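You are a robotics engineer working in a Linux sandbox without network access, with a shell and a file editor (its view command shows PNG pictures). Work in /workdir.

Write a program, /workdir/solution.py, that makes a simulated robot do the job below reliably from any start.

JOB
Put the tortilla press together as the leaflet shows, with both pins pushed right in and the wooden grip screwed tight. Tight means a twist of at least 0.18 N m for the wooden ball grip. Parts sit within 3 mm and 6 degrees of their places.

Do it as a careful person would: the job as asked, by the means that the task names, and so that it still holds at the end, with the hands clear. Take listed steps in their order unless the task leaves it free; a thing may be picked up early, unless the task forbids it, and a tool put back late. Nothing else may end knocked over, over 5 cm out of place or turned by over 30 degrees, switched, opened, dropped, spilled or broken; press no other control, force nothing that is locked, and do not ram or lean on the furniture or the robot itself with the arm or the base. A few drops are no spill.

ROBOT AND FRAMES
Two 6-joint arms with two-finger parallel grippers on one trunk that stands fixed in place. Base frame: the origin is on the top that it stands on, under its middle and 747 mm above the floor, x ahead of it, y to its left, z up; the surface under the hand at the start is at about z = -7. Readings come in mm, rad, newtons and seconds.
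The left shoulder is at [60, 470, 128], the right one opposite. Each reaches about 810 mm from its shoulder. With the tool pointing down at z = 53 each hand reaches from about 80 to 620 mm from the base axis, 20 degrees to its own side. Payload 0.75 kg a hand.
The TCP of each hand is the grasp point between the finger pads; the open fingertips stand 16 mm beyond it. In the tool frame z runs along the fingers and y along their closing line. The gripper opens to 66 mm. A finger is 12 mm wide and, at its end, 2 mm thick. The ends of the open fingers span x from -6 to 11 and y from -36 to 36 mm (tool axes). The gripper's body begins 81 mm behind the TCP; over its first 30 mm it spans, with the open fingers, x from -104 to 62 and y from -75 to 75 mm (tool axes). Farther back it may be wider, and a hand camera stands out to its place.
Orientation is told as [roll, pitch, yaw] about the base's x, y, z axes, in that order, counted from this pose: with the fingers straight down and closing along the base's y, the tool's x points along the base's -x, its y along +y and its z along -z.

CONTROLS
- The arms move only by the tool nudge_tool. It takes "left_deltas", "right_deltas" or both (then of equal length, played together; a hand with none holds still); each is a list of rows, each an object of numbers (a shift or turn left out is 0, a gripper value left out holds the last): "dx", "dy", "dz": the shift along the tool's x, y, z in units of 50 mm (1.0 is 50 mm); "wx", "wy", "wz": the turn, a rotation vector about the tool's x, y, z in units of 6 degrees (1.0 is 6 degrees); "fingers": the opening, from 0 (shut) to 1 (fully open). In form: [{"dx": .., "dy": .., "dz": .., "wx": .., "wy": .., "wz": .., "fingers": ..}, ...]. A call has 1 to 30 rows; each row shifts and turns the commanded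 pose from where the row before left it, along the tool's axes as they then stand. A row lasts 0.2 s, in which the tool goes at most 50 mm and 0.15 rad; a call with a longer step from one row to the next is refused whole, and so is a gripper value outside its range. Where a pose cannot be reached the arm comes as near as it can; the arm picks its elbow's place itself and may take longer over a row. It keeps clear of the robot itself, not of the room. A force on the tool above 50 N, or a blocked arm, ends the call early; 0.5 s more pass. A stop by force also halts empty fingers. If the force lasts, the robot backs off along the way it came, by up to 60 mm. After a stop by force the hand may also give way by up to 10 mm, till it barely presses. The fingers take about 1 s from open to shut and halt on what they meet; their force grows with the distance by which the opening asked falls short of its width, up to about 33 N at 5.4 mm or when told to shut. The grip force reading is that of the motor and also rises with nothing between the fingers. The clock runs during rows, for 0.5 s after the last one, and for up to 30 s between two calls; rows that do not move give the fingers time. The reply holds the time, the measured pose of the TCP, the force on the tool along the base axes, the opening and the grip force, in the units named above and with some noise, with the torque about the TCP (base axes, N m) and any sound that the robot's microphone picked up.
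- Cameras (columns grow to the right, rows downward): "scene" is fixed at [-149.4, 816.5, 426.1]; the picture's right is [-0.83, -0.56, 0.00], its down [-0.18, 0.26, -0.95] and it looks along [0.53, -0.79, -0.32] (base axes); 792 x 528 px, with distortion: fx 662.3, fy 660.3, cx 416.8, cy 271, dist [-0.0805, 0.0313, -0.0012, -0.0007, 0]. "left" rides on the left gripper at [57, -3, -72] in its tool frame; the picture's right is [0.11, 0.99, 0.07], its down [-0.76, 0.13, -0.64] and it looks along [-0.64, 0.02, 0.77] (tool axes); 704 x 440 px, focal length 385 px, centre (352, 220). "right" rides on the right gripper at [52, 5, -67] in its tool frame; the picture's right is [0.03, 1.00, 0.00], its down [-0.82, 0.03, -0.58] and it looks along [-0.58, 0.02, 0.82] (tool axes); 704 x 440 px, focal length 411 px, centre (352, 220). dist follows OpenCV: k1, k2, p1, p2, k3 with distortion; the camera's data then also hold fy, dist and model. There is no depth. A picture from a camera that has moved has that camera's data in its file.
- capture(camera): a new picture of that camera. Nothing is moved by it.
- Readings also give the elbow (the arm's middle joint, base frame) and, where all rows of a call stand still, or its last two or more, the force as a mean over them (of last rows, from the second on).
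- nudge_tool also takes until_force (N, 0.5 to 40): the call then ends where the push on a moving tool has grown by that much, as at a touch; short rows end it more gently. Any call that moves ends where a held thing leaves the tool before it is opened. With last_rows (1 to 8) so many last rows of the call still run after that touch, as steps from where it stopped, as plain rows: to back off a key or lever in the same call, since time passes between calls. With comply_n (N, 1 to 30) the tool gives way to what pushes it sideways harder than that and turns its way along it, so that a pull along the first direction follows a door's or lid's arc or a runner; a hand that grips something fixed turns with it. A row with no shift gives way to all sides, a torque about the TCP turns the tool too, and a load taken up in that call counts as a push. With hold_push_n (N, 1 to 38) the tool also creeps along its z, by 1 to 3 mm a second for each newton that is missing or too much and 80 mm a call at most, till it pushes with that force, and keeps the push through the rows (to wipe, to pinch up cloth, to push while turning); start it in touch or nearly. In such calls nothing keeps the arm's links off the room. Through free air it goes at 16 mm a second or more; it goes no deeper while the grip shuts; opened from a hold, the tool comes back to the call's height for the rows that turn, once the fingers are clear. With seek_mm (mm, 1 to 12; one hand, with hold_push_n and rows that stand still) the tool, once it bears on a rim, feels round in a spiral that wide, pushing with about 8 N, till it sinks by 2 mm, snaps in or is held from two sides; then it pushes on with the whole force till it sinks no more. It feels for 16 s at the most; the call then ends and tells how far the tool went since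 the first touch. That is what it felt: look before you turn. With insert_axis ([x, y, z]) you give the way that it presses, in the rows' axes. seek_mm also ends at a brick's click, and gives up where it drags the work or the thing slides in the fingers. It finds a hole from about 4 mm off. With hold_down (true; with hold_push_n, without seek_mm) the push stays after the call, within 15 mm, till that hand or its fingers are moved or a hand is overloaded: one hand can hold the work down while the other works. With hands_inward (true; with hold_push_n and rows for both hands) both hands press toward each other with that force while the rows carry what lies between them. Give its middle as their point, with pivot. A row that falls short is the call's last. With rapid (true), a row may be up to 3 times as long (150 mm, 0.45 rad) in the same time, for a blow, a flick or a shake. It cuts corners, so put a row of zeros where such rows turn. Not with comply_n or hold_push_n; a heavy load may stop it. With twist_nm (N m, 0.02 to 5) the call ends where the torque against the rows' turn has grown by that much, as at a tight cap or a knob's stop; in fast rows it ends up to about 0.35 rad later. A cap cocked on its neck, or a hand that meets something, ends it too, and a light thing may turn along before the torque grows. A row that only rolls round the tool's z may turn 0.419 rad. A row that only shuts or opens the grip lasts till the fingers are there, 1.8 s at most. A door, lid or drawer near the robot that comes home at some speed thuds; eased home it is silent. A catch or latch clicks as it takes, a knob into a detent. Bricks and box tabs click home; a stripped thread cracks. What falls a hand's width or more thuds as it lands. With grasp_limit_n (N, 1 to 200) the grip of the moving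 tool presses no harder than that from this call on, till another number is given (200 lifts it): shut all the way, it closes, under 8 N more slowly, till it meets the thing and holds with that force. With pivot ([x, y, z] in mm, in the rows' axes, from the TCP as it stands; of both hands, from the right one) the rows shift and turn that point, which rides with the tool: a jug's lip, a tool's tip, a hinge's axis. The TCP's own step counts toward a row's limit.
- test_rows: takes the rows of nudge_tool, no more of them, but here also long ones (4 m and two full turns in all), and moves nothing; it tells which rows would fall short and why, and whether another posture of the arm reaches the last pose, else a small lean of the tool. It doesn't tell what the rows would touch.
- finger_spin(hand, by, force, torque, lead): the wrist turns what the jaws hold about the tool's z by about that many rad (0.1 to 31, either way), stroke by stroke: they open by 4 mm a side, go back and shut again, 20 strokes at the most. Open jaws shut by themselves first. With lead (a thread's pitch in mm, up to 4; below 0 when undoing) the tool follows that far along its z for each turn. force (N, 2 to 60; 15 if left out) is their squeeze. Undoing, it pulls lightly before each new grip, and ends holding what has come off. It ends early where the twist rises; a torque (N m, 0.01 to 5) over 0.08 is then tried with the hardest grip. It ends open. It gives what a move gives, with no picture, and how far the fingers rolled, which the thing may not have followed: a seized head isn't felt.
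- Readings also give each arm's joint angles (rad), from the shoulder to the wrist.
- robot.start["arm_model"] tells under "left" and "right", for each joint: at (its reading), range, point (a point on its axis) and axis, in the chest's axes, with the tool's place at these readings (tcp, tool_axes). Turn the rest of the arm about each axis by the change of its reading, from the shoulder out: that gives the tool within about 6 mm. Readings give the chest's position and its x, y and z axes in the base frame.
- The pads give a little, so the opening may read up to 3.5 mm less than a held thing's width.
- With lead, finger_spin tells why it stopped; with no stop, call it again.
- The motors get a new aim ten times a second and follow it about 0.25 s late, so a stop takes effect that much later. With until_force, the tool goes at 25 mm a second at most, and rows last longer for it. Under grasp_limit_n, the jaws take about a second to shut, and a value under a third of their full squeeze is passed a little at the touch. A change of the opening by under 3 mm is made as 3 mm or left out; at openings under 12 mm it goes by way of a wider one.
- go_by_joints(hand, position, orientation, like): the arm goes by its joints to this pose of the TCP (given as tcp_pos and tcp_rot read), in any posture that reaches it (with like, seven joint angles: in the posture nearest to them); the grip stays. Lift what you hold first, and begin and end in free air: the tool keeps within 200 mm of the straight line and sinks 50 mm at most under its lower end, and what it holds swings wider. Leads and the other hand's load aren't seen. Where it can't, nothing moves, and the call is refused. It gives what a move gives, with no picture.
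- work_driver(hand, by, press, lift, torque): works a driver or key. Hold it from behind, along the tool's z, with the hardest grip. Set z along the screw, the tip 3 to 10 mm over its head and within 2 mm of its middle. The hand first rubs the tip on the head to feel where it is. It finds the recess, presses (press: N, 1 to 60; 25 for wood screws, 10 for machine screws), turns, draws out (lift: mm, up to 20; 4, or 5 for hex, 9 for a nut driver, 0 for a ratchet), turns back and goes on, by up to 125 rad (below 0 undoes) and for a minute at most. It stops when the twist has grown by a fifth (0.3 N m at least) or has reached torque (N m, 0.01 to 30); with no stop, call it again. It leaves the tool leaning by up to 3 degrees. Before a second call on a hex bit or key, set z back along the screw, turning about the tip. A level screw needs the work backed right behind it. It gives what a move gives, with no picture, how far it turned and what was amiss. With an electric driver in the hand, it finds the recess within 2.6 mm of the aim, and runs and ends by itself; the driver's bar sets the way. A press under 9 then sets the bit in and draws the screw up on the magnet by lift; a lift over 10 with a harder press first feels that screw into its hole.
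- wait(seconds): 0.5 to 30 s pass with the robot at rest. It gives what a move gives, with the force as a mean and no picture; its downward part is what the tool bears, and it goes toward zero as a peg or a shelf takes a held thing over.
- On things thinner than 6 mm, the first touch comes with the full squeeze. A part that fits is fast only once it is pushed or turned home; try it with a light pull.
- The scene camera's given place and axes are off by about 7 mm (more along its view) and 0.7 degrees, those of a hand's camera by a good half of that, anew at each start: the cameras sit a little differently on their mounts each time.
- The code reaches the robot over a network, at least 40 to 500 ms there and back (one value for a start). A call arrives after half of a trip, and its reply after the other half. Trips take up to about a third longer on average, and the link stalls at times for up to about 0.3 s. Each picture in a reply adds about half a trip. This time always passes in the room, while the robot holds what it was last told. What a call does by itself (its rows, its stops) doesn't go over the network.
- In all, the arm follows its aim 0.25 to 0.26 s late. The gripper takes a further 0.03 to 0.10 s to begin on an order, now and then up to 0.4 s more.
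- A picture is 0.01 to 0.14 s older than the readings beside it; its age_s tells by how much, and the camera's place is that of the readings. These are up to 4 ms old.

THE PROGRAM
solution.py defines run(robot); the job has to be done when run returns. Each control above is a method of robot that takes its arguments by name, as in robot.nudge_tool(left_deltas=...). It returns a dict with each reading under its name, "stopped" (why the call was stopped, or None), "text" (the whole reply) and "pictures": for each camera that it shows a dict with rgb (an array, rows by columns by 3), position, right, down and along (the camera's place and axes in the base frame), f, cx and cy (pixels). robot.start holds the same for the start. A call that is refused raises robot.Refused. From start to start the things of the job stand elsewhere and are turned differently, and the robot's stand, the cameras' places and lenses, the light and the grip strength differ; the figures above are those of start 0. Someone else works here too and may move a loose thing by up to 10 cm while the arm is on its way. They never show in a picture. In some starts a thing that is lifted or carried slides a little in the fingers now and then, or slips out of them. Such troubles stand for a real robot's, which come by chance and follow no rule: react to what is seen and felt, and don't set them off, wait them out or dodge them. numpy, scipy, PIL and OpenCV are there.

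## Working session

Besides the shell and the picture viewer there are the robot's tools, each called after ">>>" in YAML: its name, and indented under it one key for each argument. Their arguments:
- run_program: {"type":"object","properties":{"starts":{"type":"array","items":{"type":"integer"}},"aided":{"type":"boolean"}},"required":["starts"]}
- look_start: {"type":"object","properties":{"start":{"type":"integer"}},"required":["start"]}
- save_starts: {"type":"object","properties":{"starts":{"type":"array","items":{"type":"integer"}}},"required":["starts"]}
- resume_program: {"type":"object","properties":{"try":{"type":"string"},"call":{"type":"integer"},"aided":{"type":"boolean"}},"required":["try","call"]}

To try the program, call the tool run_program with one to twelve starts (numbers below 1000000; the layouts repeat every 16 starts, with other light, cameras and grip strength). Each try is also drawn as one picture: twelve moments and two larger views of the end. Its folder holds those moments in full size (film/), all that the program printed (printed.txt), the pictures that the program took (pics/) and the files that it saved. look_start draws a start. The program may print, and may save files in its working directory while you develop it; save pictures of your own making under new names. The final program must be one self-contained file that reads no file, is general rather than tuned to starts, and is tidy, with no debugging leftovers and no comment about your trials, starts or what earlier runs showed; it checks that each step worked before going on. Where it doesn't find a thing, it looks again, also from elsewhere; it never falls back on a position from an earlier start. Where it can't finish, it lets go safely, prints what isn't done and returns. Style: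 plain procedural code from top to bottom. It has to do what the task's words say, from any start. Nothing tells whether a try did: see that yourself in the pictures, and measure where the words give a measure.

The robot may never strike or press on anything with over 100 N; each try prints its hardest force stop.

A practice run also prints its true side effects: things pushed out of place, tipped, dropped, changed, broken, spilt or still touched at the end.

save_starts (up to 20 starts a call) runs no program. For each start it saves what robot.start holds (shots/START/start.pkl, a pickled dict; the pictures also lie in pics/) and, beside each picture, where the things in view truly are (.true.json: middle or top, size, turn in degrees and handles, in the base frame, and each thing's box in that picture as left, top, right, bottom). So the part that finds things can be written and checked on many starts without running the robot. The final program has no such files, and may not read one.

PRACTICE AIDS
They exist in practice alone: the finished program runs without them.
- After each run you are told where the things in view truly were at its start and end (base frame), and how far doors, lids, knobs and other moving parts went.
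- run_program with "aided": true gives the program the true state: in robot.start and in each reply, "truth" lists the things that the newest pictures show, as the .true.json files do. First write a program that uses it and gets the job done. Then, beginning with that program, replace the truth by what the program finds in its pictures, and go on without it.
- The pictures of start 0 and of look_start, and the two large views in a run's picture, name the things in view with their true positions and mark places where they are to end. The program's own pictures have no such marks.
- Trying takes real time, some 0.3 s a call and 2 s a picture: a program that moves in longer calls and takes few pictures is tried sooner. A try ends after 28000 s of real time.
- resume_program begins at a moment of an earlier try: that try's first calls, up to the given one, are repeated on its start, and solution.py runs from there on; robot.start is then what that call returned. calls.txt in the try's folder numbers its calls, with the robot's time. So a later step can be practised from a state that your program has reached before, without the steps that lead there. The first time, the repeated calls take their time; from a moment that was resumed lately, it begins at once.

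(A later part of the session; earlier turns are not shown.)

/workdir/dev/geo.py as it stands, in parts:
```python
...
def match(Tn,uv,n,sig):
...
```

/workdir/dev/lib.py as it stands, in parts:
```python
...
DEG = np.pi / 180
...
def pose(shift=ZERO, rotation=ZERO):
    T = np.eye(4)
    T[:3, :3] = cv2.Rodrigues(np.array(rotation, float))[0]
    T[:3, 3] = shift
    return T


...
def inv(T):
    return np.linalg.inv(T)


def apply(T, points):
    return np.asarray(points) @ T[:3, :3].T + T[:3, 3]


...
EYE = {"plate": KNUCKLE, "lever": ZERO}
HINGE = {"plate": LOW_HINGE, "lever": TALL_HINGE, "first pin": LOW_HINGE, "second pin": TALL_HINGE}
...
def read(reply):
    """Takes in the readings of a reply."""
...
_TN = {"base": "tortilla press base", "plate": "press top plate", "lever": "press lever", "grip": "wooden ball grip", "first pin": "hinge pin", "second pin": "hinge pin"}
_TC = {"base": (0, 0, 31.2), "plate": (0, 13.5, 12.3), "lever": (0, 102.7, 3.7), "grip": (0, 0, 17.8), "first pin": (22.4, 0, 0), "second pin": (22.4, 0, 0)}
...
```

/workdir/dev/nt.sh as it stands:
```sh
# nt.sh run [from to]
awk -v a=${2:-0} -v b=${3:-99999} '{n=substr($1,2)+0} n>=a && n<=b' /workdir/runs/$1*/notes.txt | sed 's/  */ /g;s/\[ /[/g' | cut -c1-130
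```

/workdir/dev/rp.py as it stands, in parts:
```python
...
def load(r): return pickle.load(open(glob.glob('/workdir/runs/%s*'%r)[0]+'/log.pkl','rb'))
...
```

```bash
cd /workdir/dev; sh nt.sh 034_start45 | grep -v "not seen" | sed -n 1,140p
```

```text
[18] located base True [2.8 4.8 0.7] [-0. -0. 1.] [0.47, 0.38]
[23] located base True [-0.4 3.5 -0.3] [-0. -0. 1.] [0.39, 0.36]
[23] == base known t=59
[27] located plate True [6.1 -13.6 -0.8] [-0. -0. 1.] [0.46, 0.53]
[39] closed on plate 0.20 [0.8 0.2 1.6]
[41] == plate held t=87
[57] between [0.1 -0.9 7.3]
[63] lies plate True [0.6 0.3 0.6] [0.1 -0.3 -0.5]
[63] == plate t=115
[72] located lever True [0.5 10.5 1. ] [0. 0. 1.] [0.57, 0.51, 0.34, 0.39]
[72] slide [330.4 73.4 -81.7] 207 ('left', 99, 8, array([300.4, 43.4]), -112) 27
[85] closed on base 1.50 [-0.8 -0.6 -1.2]
[101] located base True [1.6 -2.4 0.1] [0. -0. 1.] [0.32, 0.32]
[106] located base True [0.5 1.5 -0. ] [-0. 0. 1.] [0.45, 0.38]
[106] lies plate True [1.3 0.9 0.8] [0.1 -0.2 -0.3]
[106] slid [300.2 40.6 -112.3]
[110] located first pin True [3.8 4. 0.2] [-0.1 0. 1. ] [0.32, 0.35]
[119] closed on first pin -1.50 [0.3 -0.6 1.3]
[121] == first pin held t=232
[139] entered [3.3 0.3 0.7]
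[141] push [-37.1 -0.2 -0.1] 9 [300.1 40.7 -112.2]
[143] push [-31.6 -0.1 0.6] 9 [300.1 40.8 -112.2]
[145] push [-26.6 -0.1 0.4] 9 [300.1 40.8 -112.3]
[147] push [-21.3 -0.3 0.1] 10 [300. 40.5 -112.2]
[149] push [-13.7 -0.4 -0.4] 10 [299.9 40.6 -112.3]
[151] push [-5.8 -0.3 0.5] 10 [299.8 40.3 -112.2]
[153] push [-0.3 0.5 -0.3] 17 [299.8 40.7 -112.2]
[155] push [-1.4 0.3 -4.7] 17 [300.5 41.3 -111.4]
[157] push [-0.7 0.3 0.5] 3 [301.4 42.8 -110.7]
[163] checked first pin [-0.7 0.2 0.4]
[163] == first pin t=281
[171] located lever True [-0.8 -0.5 -0.7] [0. 0. 1.] [0.56, 0.53, 0.39, 0.42]
[171] slide [300.6 41.8 -110.5] 17 ('left', -94, 7, array([300.5, 33.1]), -102) 12
[182] closed on base 1.20 [1. -1. 0.2]
[197] located base True [-0.1 0.6 -0.4] [0. -0. 1.] [0.32, 0.33]
[202] located base True [-2.8 -1.4 0.1] [0. -0. 1.] [0.43, 0.35]
[202] lies plate True [0.4 0.1 0.8] [0.1 -0.3 -0.2]
[202] slid [297.3 31.9 -101.8]
[202] slide [297.3 31.9 -101.8] 7 None 7
[210] located lever True [1.8 -1. -0.1] [0.1 0. 1. ] [0.55, 0.53, 0.4, 0.46]
[219] closed on lever 0.70 [0. 1.2 0.1]
[221] == lever held t=401
[232] between [-1. -2.9 5.5]
[244] lies lever True [-0.2 1.1 -0.2] [0.6 4.9 0.6]
[244] == lever t=432
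[250] located second pin True [0.1 0.9 -0.5] [-0.1 -0. 1. ] [0.34, 0.28]
[260] closed on second pin -1.20 [0.3 0.1 1.1]
[262] == second pin held t=468
[279] entered [5.7 0.1 0.6]
[281] push [-35.1 0.2 0.4] 8 [299.9 30.2 -102.1]
[283] push [-30.3 0.1 0.2] 7 [299.9 30.3 -102. ]
[285] push [-27.8 0.1 -0.3] 13 [300.1 30. -102. ]
[287] push [-27.8 0.3 -0.5] 16 [299.7 31.5 -103. ]
[289] push [-27.8 0.2 -0.3] 16 [299.5 33.5 -104.5]
[289] hold down [-51.5 -13.9 29.7] 16
[295] held [-51.2 -13.9 30.6] [-0.6 -3.4 31. ]
[298] push [-27.6 0.2 -1.3] 22 [299.6 33.8 -104.6]
[300] push [-28.1 0.2 -1.1] 27 [299.5 34. -104.9]
[302] push [-28. 0.2 -0.7] 28 [298.3 34.9 -106.5]
[304] push [-28.3 -0.1 -1.3] 28 [297.8 35.3 -107.5]
[306] push [-28.3 0.1 -1.7] 26 [296.5 36.6 -109.1]
[308] push [-28.4 0.4 -1.4] 31 [295.2 37.7 -110.9]
[310] push [-28.4 0.4 -1.4] 29 [294.2 38.8 -112. ]
[334] entered [4.3 0.1 -0.3]
[336] push [-35.7 0.3 -0.8] 11 [294.2 39. -112.1]
[338] push [-31.1 0.2 -0.7] 11 [294.1 38.9 -112.2]
[340] push [-28.5 0.3 -0.7] 16 [294.1 39.2 -112.1]
[342] push [-28.8 0.4 -0. ] 18 [294.2 40.7 -113.6]
[344] push [-28.6 0.4 -0.2] 19 [294. 42.5 -115.2]
[344] hold down [-51.5 -13.9 29.7] -1
[350] held [-50.4 -10.5 32.1] [-4.9 2. 30.7]
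[353] push [-28.4 0.5 0.5] 29 [294.1 43. -115.4]
[355] push [-28.6 0.1 -1.4] 21 [294.3 43.3 -115.5]
[357] push [-28.9 -0.2 -0.2] 4 [294.1 43.1 -115.3]
[359] push [-30.6 -0.6 -2.6] -5 [294.1 43.1 -115.5]
[361] push [-33.8 -0.7 -2.7] -3 [294. 43.3 -115.4]
[363] push [-35.1 -0.8 -3.2] -14 [294.1 43.5 -115.3]
[365] push [-33.9 0.1 0.5] -10 [294.2 43. -115.4]
[371] == setback t=605
[388] located base True [-0.4 -0.3 -0. ] [0. -0. 1.] [0.37, 0.33]
[388] lies plate True [0.4 0.3 0.6] [0.2 -0.2 0.3]
[388] == base known t=635
[398] located lever True [2.2 -1. -0.8] [0. 0. 1.] [0.41, 0.39, 0.3, 0.36]
[398] slide [294.3 43.6 -115.5] 175 ('left', -99, 7, array([289.7, -27. ]), -63) 146
[406] closed on base 1.40 [-1. 0.4 1.1]
[421] located base True [-3.2 5.2 0. ] [0. 0. 1.] [0.2, 0.3]
[426] located base True [0.1 -0.5 -0.1] [-0. -0. 1.] [0.4, 0.36]
[426] lies plate True [-0.8 -0. 0.5] [0.1 -0.2 0. ]
[426] slid [280.1 -28.9 -58.9]
[426] slide [280.1 -28.9 -58.9] 129 ('right', -94, 8, array([290.1, -28.9]), -59) 101
[436] closed on base 1.20 [0.2 0.7 0. ]
[452] located base True [-4.4 -0.2 -0.3] [-0. -0. 1.] [0.44, 0.31]
[457] located base True [0.2 0.2 -0.2] [-0. -0. 1.] [0.18, 0.28]
[457] lies plate True [-1.6 -0. 0.9] [0.2 -0.2 0.5]
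[457] slid [303. -29.5 -56.7]
[457] slide [303. -29.5 -56.7] 108 ('left', -95, 8, array([293. , -29.5]), -62) 101
[468] closed on base 1.40 [-0.4 0.3 0.2]
[484] located base True [-0.7 -0.5 0. ] [0. 0. 1.] [0.19, 0.3]
[489] located base True [-0.2 -0.5 -0. ] [-0. -0. 1.] [0.4, 0.33]
[489] lies plate True [-0.6 -0. 0.7] [0.2 -0.2 -0. ]
[489] slid [297.3 -25.6 -61.2]
[489] slide [297.3 -25.6 -61.2] 104 ('right', -94, 7, array([297.3, -34.4]), -57) 100
[499] closed on base 1.20 [0.6 0.8 -0.3]
[514] located base True [-0.4 1.6 -0.2] [-0. -0. 1.] [0.43, 0.37]
[519] located base True [0.1 0.6 -0.2] [-0. -0. 1.] [0.18, 0.28]
[519] lies plate True [-1.7 0.4 0.8] [0.2 -0.2 0.4]
[519] slid [295.2 -34.9 -54.9]
[519] slide [295.2 -34.9 -54.9] 97 None 97
[527] located lever True [-1.2 -68.4 0.1] [0.1 -0. 1. ] [0.31, 0.34, 0.36, 0.33]
[535] located lever True [-0.1 1.8 0.7] [0. 0. 1.] [0.32, 0.5, 0.36, 0.36]
[545] closed on lever 0.70 [0.5 -0.2 -0.4]
[547] == lever held t=934
[564] between [0.5 0.2 9.5]
[569] lies lever True [0.5 2.9 -1. ] [-0. -1. -0.2]
[569] == setback t=958
[581] located base True [0.2 0.5 -0.1] [0. 0. 1.] [0.28, 0.3]
[581] lies plate True [-1.6 0.5 0.8] [0.2 -0.2 0.5]
[581] == base known t=983
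[590] located lever True [-4. -2.4 0.6] [0. -0. 1.] [0.48, 0.48, 0.38, 0.43]
[590] slide [296. -34.7 -55. ] 203 None 203
[598] located lever True [-0. -0.6 -0.1] [0. 0. 1.] [0.49, 0.48, 0.38, 0.43]
[609] closed on lever 0.70 [0.1 -0.3 -0.4]
[611] == lever held t=1055
[622] between [0.3 1.3 10.7]
[630] lies lever True [-0.9 0. 1.1] [-0.5 4.2 1.2]
[630] == lever t=1078
[630] slide [296.6 -35.7 -55.1] 145 ('right', -94, 2, array([293.8, -15.3]), -65) 108
[641] closed on base 1.40 [-0.2 0. 0.4]
[651] located base True [-0.9 -2.4 -0.1] [-0. -0. 1.] [0.41, 0.27]
[656] located base True [0.3 0.9 -0.2] [-0. -0. 1.] [0.3, 0.32]
[656] lies plate True [-1.7 0.2 1.4] [0.3 -0.2 0.6]
[656] lies lever True [-0.4 -1.1 1.4] [-0.4 3.7 1.6]
[656] slid [297.6 -20.4 -67.1]
[656] slide [297.6 -20.4 -67.1] 103 ('left', -94, 7, array([295.6, 32.3]), -98) 9
[666] closed on base 1.40 [0.4 0.1 1.3]
[681] located base True [-2.6 -4.1 0.2] [0. -0. 1.] [0.32, 0.29]
[686] located base True [0.2 0. -0.3] [0. -0. 1.] [0.38, 0.36]
[686] lies plate True [1.7 -0.1 1.2] [0.2 -0.2 -0.3]
[686] lies lever True [0.7 -0.7 0.6] [-0.2 3.3 0.9]
[686] slid [288.5 27.4 -101.1]
```

```bash
cd /workdir/dev; cat o_miss.py; cat rp.py; cat calls.py; sh nt.sh 034_start45 686 | grep -v "not seen" | head -70
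```

```text
from rp import *
L=load(sys.argv[1]);name=sys.argv[2];a,b=map(int,sys.argv[3].split('-'));st=False
for d in L:
    if d['call']=='capture' and d['n']<=b and d['n']>=a-40:
        W.update(_cp.deepcopy(d['state']));st=True;F=[f for f in d['fits'] if f['ok']]
        if d['n']>=a: m0=miss(name)
        if F: W['est']=_cp.deepcopy(F[-1]['est'])
        if d['n']>=a: print(d['n'],'PIC',m0+shaft()*X*(name in PINS),'->',miss(name)+shaft()*X*(name in PINS),rotation_of(inv(seat(name))@where(name))/DEG)
    elif d['call']=='nudge_tool' and st and d['n']<=b:
        read(d)
        if d['n']>=a: print(d['n'],miss(name)+shaft()*X*(name in PINS),(force(hand_of(name) or 'right')@seat(name)[:3,:3]).round(),end='; ')
import os;os.environ["OMP_NUM_THREADS"]=os.environ["OPENBLAS_NUM_THREADS"]="1"
import sys,glob,pickle;sys.path.insert(0,'/workdir/dev')
import lib
from lib import *
from lib import _snap,_see,_cp,_TC,_TN
def load(r): return pickle.load(open(glob.glob('/workdir/runs/%s*'%r)[0]+'/log.pkl','rb'))
class Fake:
    def __init__(s,d): s.d=d
    def capture(s,camera): return {'pictures':{camera:{**s.d['picture'],'rgb':cv2.imdecode(s.d['picture']['rgb'],1)}}}
def reshot(d,state=None):
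    W.update(_cp.deepcopy(state or d['state']));W['reply']=d['reply'];W['robot']=Fake(d);W.setdefault('shots',[]);return _snap(d['kw']['camera'])
def overlay(shot,fits,z=1):
    im=cv2.resize(((shot['rgb'][:,:,::-1]/255.)**.6*255).astype(np.uint8),None,fx=z,fy=z,interpolation=cv2.INTER_CUBIC);P=[]
    for name,est,ok in fits:
        e=in_sight(shot,name,est)
        if len(e[0]):
            P=predict(shot,name,est,*e)[0]
            for u in P: cv2.circle(im,tuple((((u+.5)*z-.5)*8).round().astype(int).tolist()),8,((255,255,0) if name!='base' else (0,255,255)) if ok else (255,0,255),-1,cv2.LINE_AA,3)
    return np.ascontiguousarray(im[::-1,::-1]),((np.array([703,439])-np.median(P,0))*z if len(P) else np.array([352,220])*z)
def sheet(ims,cols,out='/tmp/m.png'):
    while len(ims)%cols: ims.append(ims[0]*0)
    cv2.imwrite(out,np.vstack([np.hstack(ims[i:i+cols]) for i in range(0,len(ims),cols)]))
def label(im,t): cv2.putText(im,t,(3,14),0,.45,(0,0,0),3);cv2.putText(im,t,(3,14),0,.45,(255,255,255),1);return im
if __name__=='__main__':
    # rp.py zoom run:a-b run:n ...   zoom<=1 whole picture; >1 crop round the last fitted part
    z=float(sys.argv[1]);ims=[]
    for a in sys.argv[2:]:
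        r,ns=a.split(':');L=load(r)
        for n in ns.split(','):
          n,_,xy=n.partition('@');lo,hi=int(n.split('-')[0]),int(n.split('-')[-1])
          for d in L:
            if d['call']=='capture' and lo<=d['n']<=hi:
                s=reshot(d)
                if d['fits']: W['parent']=d['fits'][-1]['parent']
                im,c=overlay(s,[(f['name'],f['est'],f['ok']) for f in d['fits']],max(z,1))
                if xy: c=np.array(list(map(float,xy.split('x'))))*z
                im=cv2.resize(im,None,fx=z,fy=z,interpolation=cv2.INTER_AREA) if z<=1 else cv2.getRectSubPix(im,(400,340),tuple(map(float,c)))
                ims.append(label(im,'%s:%d %s '%(r,d['n'],s['hand'][0])+' '.join('%s %.2f'%(f['name'][:3],f['q']) for f in d['fits'])))
    sheet(ims,min(len(ims),max(1,1450//ims[0].shape[1])))
__all__=[k for k in globals() if not k.startswith('__')]
from rp import *
L=load(sys.argv[1]);a,b=map(int,sys.argv[2].split('-'))
for d in L:
    if a<=d['n']<=b and d['call'] not in('mark','start'):
        if d['call']=='capture': print(d['n'],'pic',d['kw']['camera'],[(f['name'],round(f['q'],2)) for f in d['fits']]);continue
        h=d['kw'].get('hand') or ('left' if 'left_deltas' in d['kw'] else 'right');R=d['kw'].get(h+'_deltas',[])
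        print(d['n'],h[0],len(R),'f' if any('fingers' in r for r in R) else '',np.array(d[h+'_tcp_pos']),np.array(d[h+'_ft_force']),d[h+'_opening'],d['stopped'] or '')
[686] located base True [0.2 0. -0.3] [0. -0. 1.] [0.38, 0.36]
[686] lies plate True [1.7 -0.1 1.2] [0.2 -0.2 -0.3]
[686] lies lever True [0.7 -0.7 0.6] [-0.2 3.3 0.9]
[686] slid [288.5 27.4 -101.1]
[690] located second pin True [36.8 -14.4 -9. ] [0. -0. 1.] [0.38, 0.41]
[702] closed on second pin -1.50 [0.7 -1.8 0.9]
[704] == second pin held t=1209
[722] entered [5.3 0.5 1.6]
[724] push [-37.7 0.4 0.6] 8 [288.8 27.9 -101.1]
[726] push [-32.8 0.5 0.6] 7 [289.1 27.6 -101.2]
[728] push [-27. 0.5 0.3] 6 [288.9 27.2 -101.1]
[730] push [-22. 0.5 0.5] 8 [288.9 27.7 -101.1]
[732] push [-15.3 0.4 0.4] 9 [288.9 27.5 -101.2]
[734] push [-6.8 0.3 1. ] 10 [289. 27.8 -101.1]
[736] push [-0.5 -0.4 1.6] 10 [288.9 27.9 -101.2]
[738] push [-0.6 -0.3 1.7] 16 [288.9 27.7 -101.2]
[744] checked second pin [-0.4 0.1 0.2]
[744] == second pin t=1253
[749] located base True [0.5 1. -0.1] [-0. -0. 1.] [0.32, 0.3]
[749] lies plate True [0.7 -0.4 1.3] [0.2 -0.2 -0.2]
[749] lies lever True [-0.7 -0.5 0.8] [-0.2 3.3 0.4]
[749] slide [289.1 28.3 -101.4] 35 ('left', 67, 8, array([319.1, 58.3]), -86) 0
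[758] closed on lever 0.70 [-0. 0.8 0.8]
[775] located base True [-0.8 -1.4 0.1] [0. -0. 1.] [0.29, 0.28]
[780] located base True [0.4 -0.6 -0. ] [-0. -0. 1.] [0.33, 0.23]
[780] lies plate True [0.5 -0.7 0.8] [0.2 -0.2 0.6]
[780] lies lever True [-1.1 -0.5 -0.3] [-0.1 3.2 5.1]
[780] slid [326.3 58.1 -85.8]
[785] located grip True [29.3 -12.6 1.8] [0. -0. 1.] [0.44, 0.42]
[794] closed on grip -1.20 [0. -0.8 0.7]
[796] == grip held t=1348
[818] on stud [-0.3 0.5 3.2] [0.3 -1.7] [-0.3 0.4 31.9]
[818] == on stud t=1376
[823] stroke True [-0.5 0.6 3.2] [328.4 57.9 -85.6]
[836] stroke True [-0.6 0.8 2.3] [328.7 58.1 -85.6]
[842] stroke True [-0.8 0.9 1.4] [329.2 58.1 -85.5]
[850] stroke True [-0.8 0.8 0.1] [329.5 58.1 -85.3]
[862] twist 17 -0.02 0.08
[867] twist 24 -0.01 0.08
[870] stroke True [-0.7 0.8 -0.5] [329.7 58. -85.3]
[877] ! stopped in row 9 (left hand): the torque grew by the amount asked; the commanded pose is now the measured one
[882] twist 17 0.15 0.08
[887] twist 24 0.27 0.08
[892] twist 200 0.35 0.08
[895] stroke False [-0.6 0.8 -0.8] [329.9 58. -85.4]
[896] == grip t=1509
[901] located base True [-2.7 1.5 0. ] [0. -0. 1.] [0.33, 0.32]
[901] lies plate True [0.5 -0.9 0.9] [0.2 -0.2 0.7]
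[901] lies lever True [-0.4 1. 0.2] [-0.1 2. 4.3]
[901] in line plate 1.98
[918] closed on plate -0.20 [1.1 -0.2 -2.6]
[931] located base True [-1.1 -1.5 0. ] [0. -0. 1.] [0.31, 0.31]
[931] lies plate True [-0.4 -0.2 0.6] [-0. -0.1 -0.1]
[931] lies lever True [-0.1 1.1 -0.3] [0.1 1.9 1.2]
[931] in line plate -0.69
[931] in line lever -3.39
[944] closed on lever 1.10 [0.3 0.4 0.8]
[956] located base True [0.3 -0.5 -0. ] [0. -0. 1.] [0.4, 0.3]
[956] lies plate True [-0.3 -0.2 0.6] [-0. -0.1 -0.3]
[956] lies lever True [-0.8 1.4 -0.7] [0.3 0.2 -0.1]
[956] in line plate -0.83
[956] in line lever -0.50
[958] checked first pin [-1.2 0.2 0.6]
[960] checked second pin [-0.6 -0.1 0.2]
[961] == end t=1621
[961] cpu 161 s
```

```bash
cd /workdir/dev; python3 rp.py 3 034_start45:243,244,285,289,334,344; python3 calls.py 034_start45 228-244
```

```text
228 r 6  [304.9  30.8  72.8] [-4.6 -8.5 -2.4] 13.8 
229 r 1  [305.1  30.7  71. ] [-0.8  0.6 -0.1] 13.8 
230 r 1  [304.6  30.   70.8] [2.9 5.9 0. ] 13.8 
231 pic left [('lever', 0.28), ('base', 0.3)]
232 pic right [('lever', 0.37), ('base', 0.0), ('plate', 0.38)]
233 r 2  [306.5  29.2  66.7] [1.9 4.4 3.3] 13.8 
234 r 2  [306.7  29.3  66.2] [-1.7 -3.2  2. ] 13.8 
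235 r 2  [307.   29.9  66.2] [-3.1 -4.1  1.8] 13.8 
236 r 2  [307.1  29.7  65.1] [1.7 6.7 9.6] 13.8 
237 r 1  [307.1  29.7  65.1] [-4.1 -6.7  3.4] 13.8 
238 r 1  [307.5  30.1  65.1] [-5.  -7.6  3.9] 13.8 
239 r 2  [307.5  30.1  65.1] [-3.8 -4.7  5.5] 13.8 
240 r 2  [307.5  30.1  65.1] [-0.3  2.7 11.8] 13.8 
241 r 2 f [309.2  27.5  57.2] [0.  1.2 2.5] 27.8 
242 r 5  [308.8  25.6 100.9] [-1.1  0.4 -2.2] 27.8 
243 pic left [('base', 0.29), ('lever', 0.25)]
244 pic right [('base', 0.28), ('lever', 0.43)]
```

View /tmp/m.png

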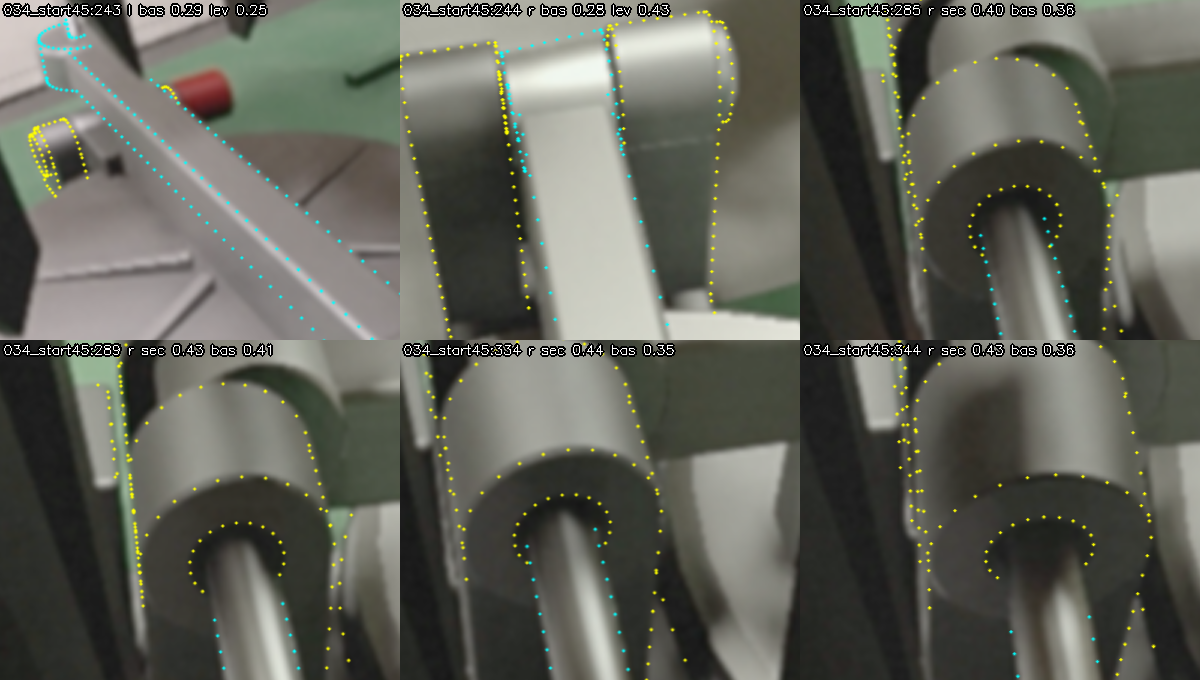

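```bash
cd /workdir/dev; cat > o_eye.py <<'E'
from rp import *
import re
# true eye offset (y,z) of plate/lever when the pin enters, against what was measured, and whether it stalled
for r in sorted(glob.glob('/workdir/runs/03[1-9]_*')+glob.glob('/workdir/runs/0[4-9]*')):
    r=r.split('/')[-1]
    if len(sys.argv)>1 and not r.startswith(tuple(sys.argv[1:])): continue
    try: L=load(r)
    except: continue
    N=open('/workdir/runs/%s/notes.txt'%r).read().split('\n')
    last={}
    for i,l in enumerate(N):
        m=re.match(r'\[(\d+)\] lies (\w+) (\w+) (.*)',l)
        if m: last[m[2]]=re.sub(' +',' ',m[4])
        m=re.match(r'\[(\d+)\] == (first|second) pin held',l)
        if m:
            part='plate' if m[2]=='first' else 'lever';n=int(m[1])
            outs=[]
            for k in N[i+1:]:
                if '==' in k: break
                if 'push' in k: outs.append(float(k.split('[')[2].split()[0]))
                if 'entered' in k and outs: break
            tr=None
            for d in L:
                if d['call']=='capture' and n<d['n']<n+30 and d.get('truth'):
                    T={t['name']:t for t in d['truth']}
                    if _TN[part] in T and _TN['base'] in T: tr=T;s=d['state']['est']['size'];break
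            if not tr or not outs: continue
            b,p=tr[_TN['base']],tr[_TN[part]]
            B=pose(b['centre'],b['yaw']*DEG*Z)@pose(-s*np.array(_TC['base']))
            rel=apply(inv(B),p['centre'])-s*(HINGE[part]-EYE[part]+_TC[part])
            print(r,n,part,'true',rel,'yaw %.1f tilt %.1f'%(p['yaw']-b['yaw'],p['tilt']),'| seen',last.get(part),'| got to',max(outs))
E
python3 o_eye.py; python3 - <<'E'
import sys;sys.path.insert(0,'/workdir/dev')
from rp import *
L=load('034_start45')
for d in L:
    if d['n']==285 and d['call']=='capture': print(d['truth'])
E
```

```text
031_start32 123 plate true [ 0.3  0.5 -0.8] yaw 0.0 tilt 0.0 | seen [1.1 0.6 1. ] [-0. 0.1 0. ] | got to 0.4
031_start32 249 lever true [ 2.6 -0.4 -1.1] yaw -1.0 tilt 0.0 | seen [ 0.4 -0.1 0.9] [ 0.6 0.7 -0.2] | got to 0.3
031_start39 114 plate true [-0.5  0.7  0.1] yaw 1.0 tilt 0.0 | seen [-0.7 0.8 0.5] [-0.1 -0. 0.1] | got to 0.2
031_start39 319 lever true [ 3.1 -0.3 -0.3] yaw -1.0 tilt 0.0 | seen [ 0.7 0.5 -0.6] [ 0.7 1. -1.1] | got to -0.2
031_start43 238 plate true [ 0.5 -0.3  0.2] yaw 1.0 tilt 0.0 | seen [-0.7 0.3 0.3] [ 0.2 -0. 0.4] | got to 0.1
031_start43 368 lever true [2.7 1.  0.3] yaw -1.0 tilt 0.0 | seen [-0.1 -0.5 0.7] [-0.1 2.5 -0.7] | got to 0.3
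031_start43 604 plate true [0.7 0.3 0.1] yaw 0.0 tilt 0.0 | seen [-0.3 -0.3 0.6] [ 0. -0. 0.3] | got to 0.2
031_start44 154 plate true [-1.2  0.4  0.2] yaw -2.0 tilt 0.0 | seen [1. 0.4 0.9] [ 0.2 -0.1 -1.5] | got to 0.6
031_start44 403 lever true [ -0.5   4.6 -12. ] yaw 180.0 tilt 180.0 | seen [-0.7 -0.1 -0.2] [0. 2.1 0.1] | got to -28.6
032_start33 122 plate true [-1.4  0.  -0.8] yaw -2.0 tilt 0.0 | seen [0.9 0.4 1.2] [ 0.1 -0. -1.2] | got to -0.1
032_start33 316 lever true [-1.6  1.5 -1.2] yaw 1.0 tilt 0.0 | seen [ 0.2 -0.1 -0.1] [ 0.1 -0.6 1.2] | got to -0.5
032_start34 156 plate true [1.2 0.7 0.2] yaw 0.0 tilt 0.0 | seen [1. 0.9 0.6] [ 0. -0.1 -0. ] | got to -0.1
032_start34 275 lever true [ 0.8  1.2 -0.4] yaw 0.0 tilt 0.0 | seen [-0.6 0.6 -0.2] [ 0.3 -1.9 0.2] | got to -0.5
032_start34 626 plate true [ 1.1 -0.2  0.2] yaw 0.0 tilt 0.0 | seen [ 0.1 -0.1 0.8] [0.1 0. 0.6] | got to -0.0
032_start35 80 plate true [-1.5  1.4  0.2] yaw -1.0 tilt 0.0 | seen [-0.6 0.5 0.5] [ 0.1 -0.2 -1. ] | got to 1.0
032_start35 233 lever true [ 1.3 -0.1  0.3] yaw -1.0 tilt 0.0 | seen [-0.7 0.5 -0.2] [ 0.5 -1.2 -0.3] | got to -0.5
032_start35 474 plate true [ 1.5 -0.4  0.2] yaw 0.0 tilt 2.0 | seen [1.6 0.3 1.3] [ 0.1 -0.1 -0.1] | got to 2.2
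032_start36 152 plate true [-5.2 -0.2  0.1] yaw -3.0 tilt 0.0 | seen [0.5 0.1 0.5] [-0. -0.5 -3.2] | got to 0.3
032_start36 453 lever true [0.6 1.3 0. ] yaw 0.0 tilt 0.0 | seen [0.8 0.3 0.5] [-0.2 0. 0. ] | got to -0.2
032_start37 118 plate true [-0.2  0.6  0.2] yaw 0.0 tilt 0.0 | seen [0.3 0.6 0.6] [-0. 0. -0.4] | got to -0.0
032_start37 270 lever true [-1.5 -0.5  0.6] yaw 1.0 tilt 0.0 | seen [-0.3 0.3 -0.9] [ 0.4 -0.4 0.8] | got to 0.0
032_start44 187 plate true [1.  0.1 0.2] yaw 0.0 tilt 0.0 | seen [1.3 0.7 0.9] [ 0.2 -0.1 -0.1] | got to 0.4
032_start44 319 lever true [-0.5  0.5 -0.9] yaw 0.0 tilt 0.0 | seen [0.3 0.6 0. ] [-0.1 0.2 0.5] | got to -0.5
032_start44 552 plate true [-0.9 -0.5  0.2] yaw 0.0 tilt 0.0 | seen [0.4 0.2 0.9] [ 0.1 0.2 -0.5] | got to 0.6
033_start35 80 plate true [ 0.1 -1.2  0.2] yaw 0.0 tilt 0.0 | seen [-0.3 -0.1 0.8] [ 0.1 -0.4 0.7] | got to -34.0
033_start35 308 plate true [0.1 1.  0.1] yaw 0.0 tilt 0.0 | seen [1. 0.6 0.9] [ 0.1 -0.1 -0.8] | got to 0.6
033_start35 489 lever true [0.9 0.9 0.3] yaw -1.0 tilt 0.0 | seen [-0.5 -0.2 -0. ] [-0.1 -0. -0.3] | got to -0.7
033_start36 196 plate true [0.3 0.8 0.1] yaw 0.0 tilt 0.0 | seen [0. 0.8 0.3] [-0.2 -0.2 0.5] | got to 0.9
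033_start36 345 lever true [ 1.   3.2 -0. ] yaw -1.0 tilt 0.0 | seen [ 0.5 1.3 -0.2] [ 0.5 0.3 -0.3] | got to -29.6
033_start36 549 lever true [ 0.4 -0.4 -0. ] yaw 0.0 tilt 0.0 | seen [ 0.4 -0.3 -0.3] [0.2 0.1 0.3] | got to -0.3
033_start38 115 plate true [-0.8  0.4  0.2] yaw -2.0 tilt 0.0 | seen [1. 0.5 0.8] [ 0. -0.1 -1.4] | got to -0.8
033_start38 222 lever true [ 1.7 -0.2 -0.1] yaw 0.0 tilt 0.0 | seen [-0.5 0.5 0.7] [-0.2 4.9 -0.4] | got to -0.5
033_start40 118 plate true [1.5 0.7 0.2] yaw 1.0 tilt 0.0 | seen [-0.1 0.5 0.5] [ 0.1 -0.2 0.8] | got to -0.6
033_start40 376 lever true [-0.4  0.7 -0.5] yaw 0.0 tilt 0.0 | seen [0.4 0.3 0.4] [-0.1 0.2 -0. ] | got to -0.5
033_start41 188 plate true [0.4 0.2 0.2] yaw 0.0 tilt 0.0 | seen [1.1 1. 0.8] [-0.1 0.1 -0.2] | got to 0.8
033_start41 331 lever true [ 1.7 -0.2  0.2] yaw -1.0 tilt 0.0 | seen [-0.9 -0. 0.2] [ 0.6 1.8 -0.2] | got to -0.5
033_start42 117 plate true [-1.4  0.8  0.2] yaw 0.0 tilt 0.0 | seen [-0.5 0.9 0.6] [-0.2 -0.2 -0.4] | got to 0.4
033_start42 276 lever true [-1.5  0.2 -0.3] yaw 0.0 tilt 0.0 | seen [-0.4 0.4 -0.1] [ 0.1 -1.1 0.3] | got to -0.3
034_start45 121 plate true [1.1 0.1 0.2] yaw 0.0 tilt 0.0 | seen [1.3 0.9 0.8] [ 0.1 -0.2 -0.3] | got to -0.3
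034_start45 262 lever true [-0.9  3.7  0.2] yaw 1.0 tilt 0.0 | seen [-0.2 1.1 -0.2] [0.6 4.9 0.6] | got to -27.6
034_start45 704 lever true [-1.  -0.4  0.2] yaw 1.0 tilt 0.0 | seen [ 0.7 -0.7 0.6] [-0.2 3.3 0.9] | got to -0.5
034_start46 128 plate true [0.9 0.3 0.2] yaw 0.0 tilt 0.0 | seen [1.2 0.6 0.9] [ 0. -0.3 0.3] | got to -0.5
034_start46 275 lever true [ 1.5  0.5 -0.4] yaw -1.0 tilt 0.0 | seen [-1.1 -0.1 0.2] [ 0.7 -0.5 -0.7] | got to -1.1
034_start47 156 plate true [ 0.   0.8 -0.8] yaw -1.0 tilt 0.0 | seen [0.1 0.6 0.5] [ 0.1 0. -0.2] | got to -0.5
034_start47 281 lever true [ 1.1 -0.8 -1. ] yaw 0.0 tilt 0.0 | seen [ 0.1 -0.5 -0.1] [-0.1 1.8 -0.3] | got to 0.1
[{'name': 'tortilla press base', 'centre': [293.0, 33.0, 34.0], 'size': [162.0, 223.0, 62.0], 'yaw': -102.0, 'tilt': 0, 'foot_top_z': [3.0, 65.0]}, {'name': 'press top plate', 'centre': [306.0, 31.0, 35.0], 'size': [158.0, 184.0, 25.0], 'yaw': -102.0, 'tilt': 0, 'foot_top_z': [23.0, 47.0]}, {'name': 'hinge pin', 'centre': [190.0, 15.0, 56.0], 'size': [63.0, 18.0, 18.0], 'yaw': -102.0, 'tilt': 12, 'foot_top_z': [46.0, 67.0]}, {'name': 'press lever', 'centre': [302.0, 32.0, 60.0], 'size': [26.0, 222.0, 25.0], 'yaw': -102.0, 'tilt': 0, 'foot_top_z': [47.0, 72.0]}, {'name': 'hinge pin', 'centre': [385.0, 3.0, 32.0], 'size': [63.0, 18.0, 18.0], 'yaw': -103.0, 'tilt': 11, 'foot_top_z': [21.0, 42.0]}, {'name': 'wooden ball grip', 'centre': [393.0, 426.0, 21.0], 'size': [32.0, 32.0, 35.0], 'yaw': 178.0, 'tilt': 0, 'foot_top_z': [3.0, 39.0]}, {'name': 'green drying board', 'centre': [337.0, 57.0, 6.0], 'size': [819.0, 283.0, 25.0], 'yaw': -91.0, 'tilt': 0, 'foot_top_z': [-7.0, 18.0]}, {'name': 'tortilla press leaflet', 'centre': [609.0, 56.0, 126.0], 'size': [420.0, 193.0, 265.0], 'yaw': -90.0, 'tilt': 0, 'foot_top_z':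 [-7.0, 259.0]}]
```

```bash
cd /workdir/dev; cat > o_tw.py <<'E'
from rp import *
for r in sorted(glob.glob('/workdir/runs/0[3-9]*')):
    r=r.split('/')[-1]
    if not r.startswith(tuple(sys.argv[1:])): continue
    try: L=load(r)
    except: continue
    s=''
    for d in L:
        if d['call']!='nudge_tool': continue
        h='left' if 'left_deltas' in d['kw'] else 'right';R=d['kw'][h+'_deltas']
        if d['kw'].get('grasp_limit_n') and s and not s.endswith('|'): s+=' |'
        if d['kw'].get('grasp_limit_n'): lim=d['kw']['grasp_limit_n']
        if len(R)==1 and list(R[0])==['wz']:
            if s.endswith('|') or not s: s+=' (%d,%.0fN)'%(lim,d[h+'_grip_force'])
            s+=' %.2f'%d[h+'_ft_torque'][2]
    print(r,s)
E
python3 o_tw.py 031 032 033 034; python3 - <<'E'
import sys;sys.path.insert(0,'/workdir/dev')
from rp import *
for r,a,b in (('034_start45',225,285),('033_start36',300,370)):
  L=load(r)
  for d in L:
    if d['call']=='capture' and a<d['n']<b and d.get('truth'):
        T={t['name']:t for t in d['truth']}
        if 'press lever' in T and _TN['base'] in T: print(d['n'],T['press lever']['centre'],T[_TN['base']]['centre'],T[_TN['base']]['yaw'])
E
```

```text
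031_start32  (12,0N) 0.09 0.04 0.08 0.05 0.04 | (17,16N) 0.11 0.10 0.14 0.12 | (24,19N) 0.12 0.05 0.11 0.10 | (17,16N) 0.25 0.29 0.25 0.30 | (24,20N) 0.31 0.29 0.31 0.28 | (200,32N) 0.36 0.40 0.36 0.30 |
031_start39  (12,0N) 0.07 0.09 0.07 0.04 0.03 | (17,16N) 0.10 0.11 0.09 0.07 | (24,19N) 0.10 0.07 0.10 0.09 | (17,16N) 0.23 0.26 0.24 0.28 | (24,20N) 0.29 0.32 0.30 0.32 | (200,32N) 0.60 0.57 0.59 0.50 |
031_start43  (12,0N) 0.05 0.07 0.07 0.06 0.04 | (17,16N) 0.19 0.20 0.20 0.21 | (24,19N) 0.27 0.24 0.27 0.27 | (200,32N) 0.34 0.33 0.38 0.36 |
031_start44 
032_start33  (12,0N) 0.07 0.06 0.05 0.09 0.07 | (17,15N) 0.09 0.06 0.09 0.06 | (24,25N) 0.06 0.09 0.10 0.12 | (17,15N) 0.26 0.29 0.27 0.31 | (24,25N) 0.45 0.46 0.40 0.40 |
032_start34  (12,0N) 0.08 0.06 0.05 0.08 0.07 | (17,16N) 0.09 0.10 0.12 0.09 | (24,20N) 0.11 0.12 0.14 0.08 | (17,16N) 0.12 0.09 0.11 0.11 | (24,19N) 0.11 0.12 0.07 0.12 | (12,0N) 0.06 0.08 0.06 0.05 0.07 | (17,16N) 0.31 0.34 0.35 0.36 | (24,19N) 0.32 0.38 0.41 0.39 | (12,0N) 0.07 0.05 0.04 0.05 0.06 | (17,16N) 0.31 0.36 0.44 0.45 -0.06 |
032_start35  (12,0N) 0.05 0.02 0.06 0.05 0.03 | (17,15N) 0.25 0.28 0.25 0.28 | (24,19N) 0.27 0.29 0.34 0.47 |
032_start36  (12,0N) 0.08 0.04 0.02 0.09 0.01 | (17,16N) 0.09 0.08 0.10 0.09 | (24,19N) 0.03 0.08 0.02 0.06 | (17,17N) 0.09 0.09 0.09 0.12 | (24,20N) 0.12 0.05 0.07 0.09 | (17,16N) 0.13 0.28 0.28 0.28 | (24,20N) 0.26 0.29 0.29 0.36 | (200,32N) 0.55 0.59 0.59 0.47 |
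032_start37  (12,0N) 0.06 0.06 0.04 0.08 0.04 | (17,16N) 0.08 0.07 0.06 0.11 | (24,20N) 0.06 0.08 0.08 0.06 | (200,32N) 0.11 0.06 0.10 0.12 | (200,33N) 0.10 0.08 0.16 0.18 | (17,16N) 0.24 0.21 0.19 0.24 | (24,19N) 0.46 0.50 0.49 0.54 |
032_start44  (12,0N) 0.02 0.03 0.06 0.04 0.06 | (17,15N) 0.26 0.25 0.23 0.26 | (24,24N) 0.59 0.69 0.66 0.68 |
033_start35  (12,0N) 0.05 0.06 0.08 0.07 0.03 | (17,16N) 0.23 0.20 0.21 0.27 | (24,20N) 0.27 0.30 0.30 0.27 | (200,32N) 0.79 0.98 1.07 1.22 |
033_start36  (12,0N) 0.03 0.02 0.04 0.05 0.06 | (17,16N) 0.26 0.27 0.29 0.30 | (24,20N) 0.42 0.45 0.41 0.42 |
033_start38  (12,0N) 0.05 0.05 0.04 0.08 0.05 | (17,17N) 0.20 0.23 0.25 0.18 | (24,20N) 0.26 0.24 0.51 0.63 | (12,0N) 0.06 0.06 0.06 0.08 0.04 | (17,15N) 0.44 0.40 0.26 0.30 |
033_start40  (12,0N) 0.04 0.00 0.06 0.07 0.07 | (17,15N) 0.32 0.28 0.27 0.27 | (24,20N) 0.37 0.45 0.48 0.41 |
033_start41  (12,0N) 0.05 0.04 0.04 0.08 0.03 | (17,16N) 0.17 0.20 0.20 0.26 | (24,20N) 0.25 0.28 0.24 0.27 | (200,32N) 0.29 0.68 0.79 0.83
033_start42  (12,0N) 0.06 0.03 0.05 0.04 0.04 | (17,1N) 0.07 0.05 0.06 0.08 | (24,1N) 0.03 0.07 0.05 0.04 | (12,0N) 0.07 0.03 0.08 0.10 0.04 | (17,16N) 0.24 0.28 0.21 0.25 | (24,19N) 0.28 0.29 0.23 0.24 | (200,32N) 0.31 0.35 0.42 0.46 |
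034_start45  (12,0N) 0.05 0.09 0.09 0.06 0.10 | (17,16N) 0.08 0.06 0.07 0.04 | (24,20N) 0.07 0.09 0.07 0.07 | (17,16N) 0.22 0.23 0.24 0.23 | (24,19N) 0.37 0.37 0.36 0.32 | (200,32N) 0.52 0.48 0.40 0.35 |
034_start46  (12,0N) 0.04 0.06 0.07 0.06 0.04 | (17,16N) 0.05 0.06 0.05 0.08 | (24,20N) 0.07 0.08 0.09 0.07 | (17,15N) 0.18 0.28 0.25 0.26 | (24,20N) 0.24 0.27 0.39 0.45 |
034_start47  (12,0N) 0.06 0.02 0.04 0.04 0.05 | (17,16N) 0.10 0.20 0.26 0.28 | (24,20N) 0.25 0.24 0.31 0.37 | (200,32N) 0.50 0.44 0.40 0.37
226 [295.0, 31.0, 91.0] [293.0, 33.0, 34.0] -102.0
231 [300.0, 32.0, 66.0] [293.0, 33.0, 34.0] -102.0
232 [300.0, 32.0, 66.0] [293.0, 33.0, 34.0] -102.0
243 [302.0, 32.0, 60.0] [293.0, 33.0, 34.0] -102.0
244 [302.0, 32.0, 60.0] [293.0, 33.0, 34.0] -102.0
248 [302.0, 32.0, 60.0] [293.0, 33.0, 34.0] -102.0
250 [302.0, 32.0, 60.0] [293.0, 33.0, 34.0] -102.0
253 [302.0, 32.0, 60.0] [293.0, 33.0, 34.0] -102.0
262 [302.0, 32.0, 60.0] [293.0, 33.0, 34.0] -102.0
264 [302.0, 32.0, 60.0] [293.0, 33.0, 34.0] -102.0
272 [302.0, 32.0, 60.0] [293.0, 33.0, 34.0] -102.0
279 [302.0, 32.0, 60.0] [293.0, 33.0, 34.0] -102.0
281 [302.0, 32.0, 60.0] [293.0, 33.0, 34.0] -102.0
283 [302.0, 32.0, 60.0] [293.0, 33.0, 34.0] -102.0
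305 [327.0, -122.0, 54.0] [284.0, 39.0, 42.0] -90.0
308 [295.0, 39.0, 96.0] [284.0, 39.0, 42.0] -90.0
309 [295.0, 39.0, 96.0] [284.0, 39.0, 42.0] -90.0
317 [293.0, 38.0, 71.0] [284.0, 39.0, 42.0] -90.0
318 [293.0, 38.0, 71.0] [284.0, 39.0, 42.0] -90.0
326 [293.0, 38.0, 70.0] [284.0, 39.0, 42.0] -90.0
327 [293.0, 38.0, 70.0] [284.0, 39.0, 42.0] -90.0
331 [293.0, 38.0, 70.0] [284.0, 39.0, 42.0] -90.0
333 [293.0, 38.0, 70.0] [284.0, 39.0, 42.0] -90.0
335 [293.0, 38.0, 70.0] [284.0, 39.0, 42.0] -90.0
345 [293.0, 38.0, 70.0] [284.0, 39.0, 42.0] -90.0
347 [293.0, 38.0, 70.0] [284.0, 39.0, 42.0] -90.0
353 [293.0, 38.0, 70.0] [284.0, 39.0, 42.0] -90.0
364 [293.0, 38.0, 70.0] [284.0, 39.0, 42.0] -90.0
```

```bash
cd /workdir/dev; python3 rp.py 1 034_start45:225,226,231,232; python3 - <<'E'
import sys;sys.path.insert(0,'/workdir/dev')
from rp import *
for r in sorted(glob.glob('/workdir/runs/03[2-9]_*')):
    r=r.split('/')[-1];L=load(r)
    T={t['name']:t for t in L[0]['start']['truth']}
    S=[round(d['state']['est']['size'],3) for d in L if d['call']=='mark' and d['tag'] in('base known','lever held','end')]
    print(r,[T[k]['size'] for k in (_TN['base'],_TN['lever']) if k in T],S[:2],S[-1:], T[_TN['base']]['size'][1]/223.6 if _TN['base'] in T else '')
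E
```

```text
032_start33 [[163.0, 225.0, 63.0], [26.0, 224.0, 25.0]] [np.float64(1.008), np.float64(1.006)] [np.float64(1.006)] 1.0062611806797854
032_start34 [[165.0, 228.0, 64.0], [26.0, 227.0, 25.0]] [np.float64(1.018), np.float64(1.021)] [np.float64(1.013)] 1.0196779964221825
032_start35 [[173.0, 238.0, 67.0], [27.0, 237.0, 27.0]] [np.float64(1.066), np.float64(1.063)] [np.float64(1.062)] 1.0644007155635062
032_start36 [[175.0, 241.0, 67.0], [28.0, 240.0, 27.0]] [np.float64(1.08), np.float64(1.082)] [np.float64(1.072)] 1.0778175313059035
032_start37 [[160.0, 220.0, 62.0], [25.0, 219.0, 25.0]] [np.float64(0.981), np.float64(0.974)] [np.float64(0.974)] 0.9838998211091234
032_start44 [[168.0, 232.0, 65.0], [27.0, 231.0, 26.0]] [np.float64(1.029), np.float64(1.03)] [np.float64(1.033)] 1.0375670840787121
033_start35 [[173.0, 238.0, 67.0], [27.0, 237.0, 27.0]] [np.float64(1.066), np.float64(1.061)] [np.float64(1.063)] 1.0644007155635062
033_start36 [[175.0, 241.0, 67.0], [28.0, 240.0, 27.0]] [np.float64(1.081), np.float64(1.082)] [np.float64(1.074)] 1.0778175313059035
033_start38 [[169.0, 232.0, 65.0], [27.0, 231.0, 26.0]] [np.float64(1.04), np.float64(1.038)] [np.float64(1.037)] 1.0375670840787121
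033_start40 [[160.0, 220.0, 61.0], [25.0, 219.0, 25.0]] [np.float64(0.98), np.float64(0.977)] [np.float64(0.977)] 0.9838998211091234
033_start41 [[162.0, 223.0, 62.0], [26.0, 222.0, 25.0]] [np.float64(0.996), np.float64(0.988)] [np.float64(0.989)] 0.9973166368515206
033_start42 [[170.0, 235.0, 66.0], [27.0, 234.0, 26.0]] [np.float64(1.054), np.float64(1.048)] [np.float64(1.048)] 1.0509838998211092
034_start45 [[162.0, 223.0, 62.0], [26.0, 222.0, 25.0]] [np.float64(0.998), np.float64(0.99)] [np.float64(0.99)] 0.9973166368515206
034_start46 [[171.0, 236.0, 66.0], [27.0, 235.0, 26.0]] [np.float64(1.052), np.float64(1.051)] [np.float64(1.05)] 1.0554561717352415
034_start47 [[157.0, 216.0, 60.0], [25.0, 215.0, 24.0]] [np.float64(0.965), np.float64(0.958)] [np.float64(0.959)] 0.9660107334525939
```

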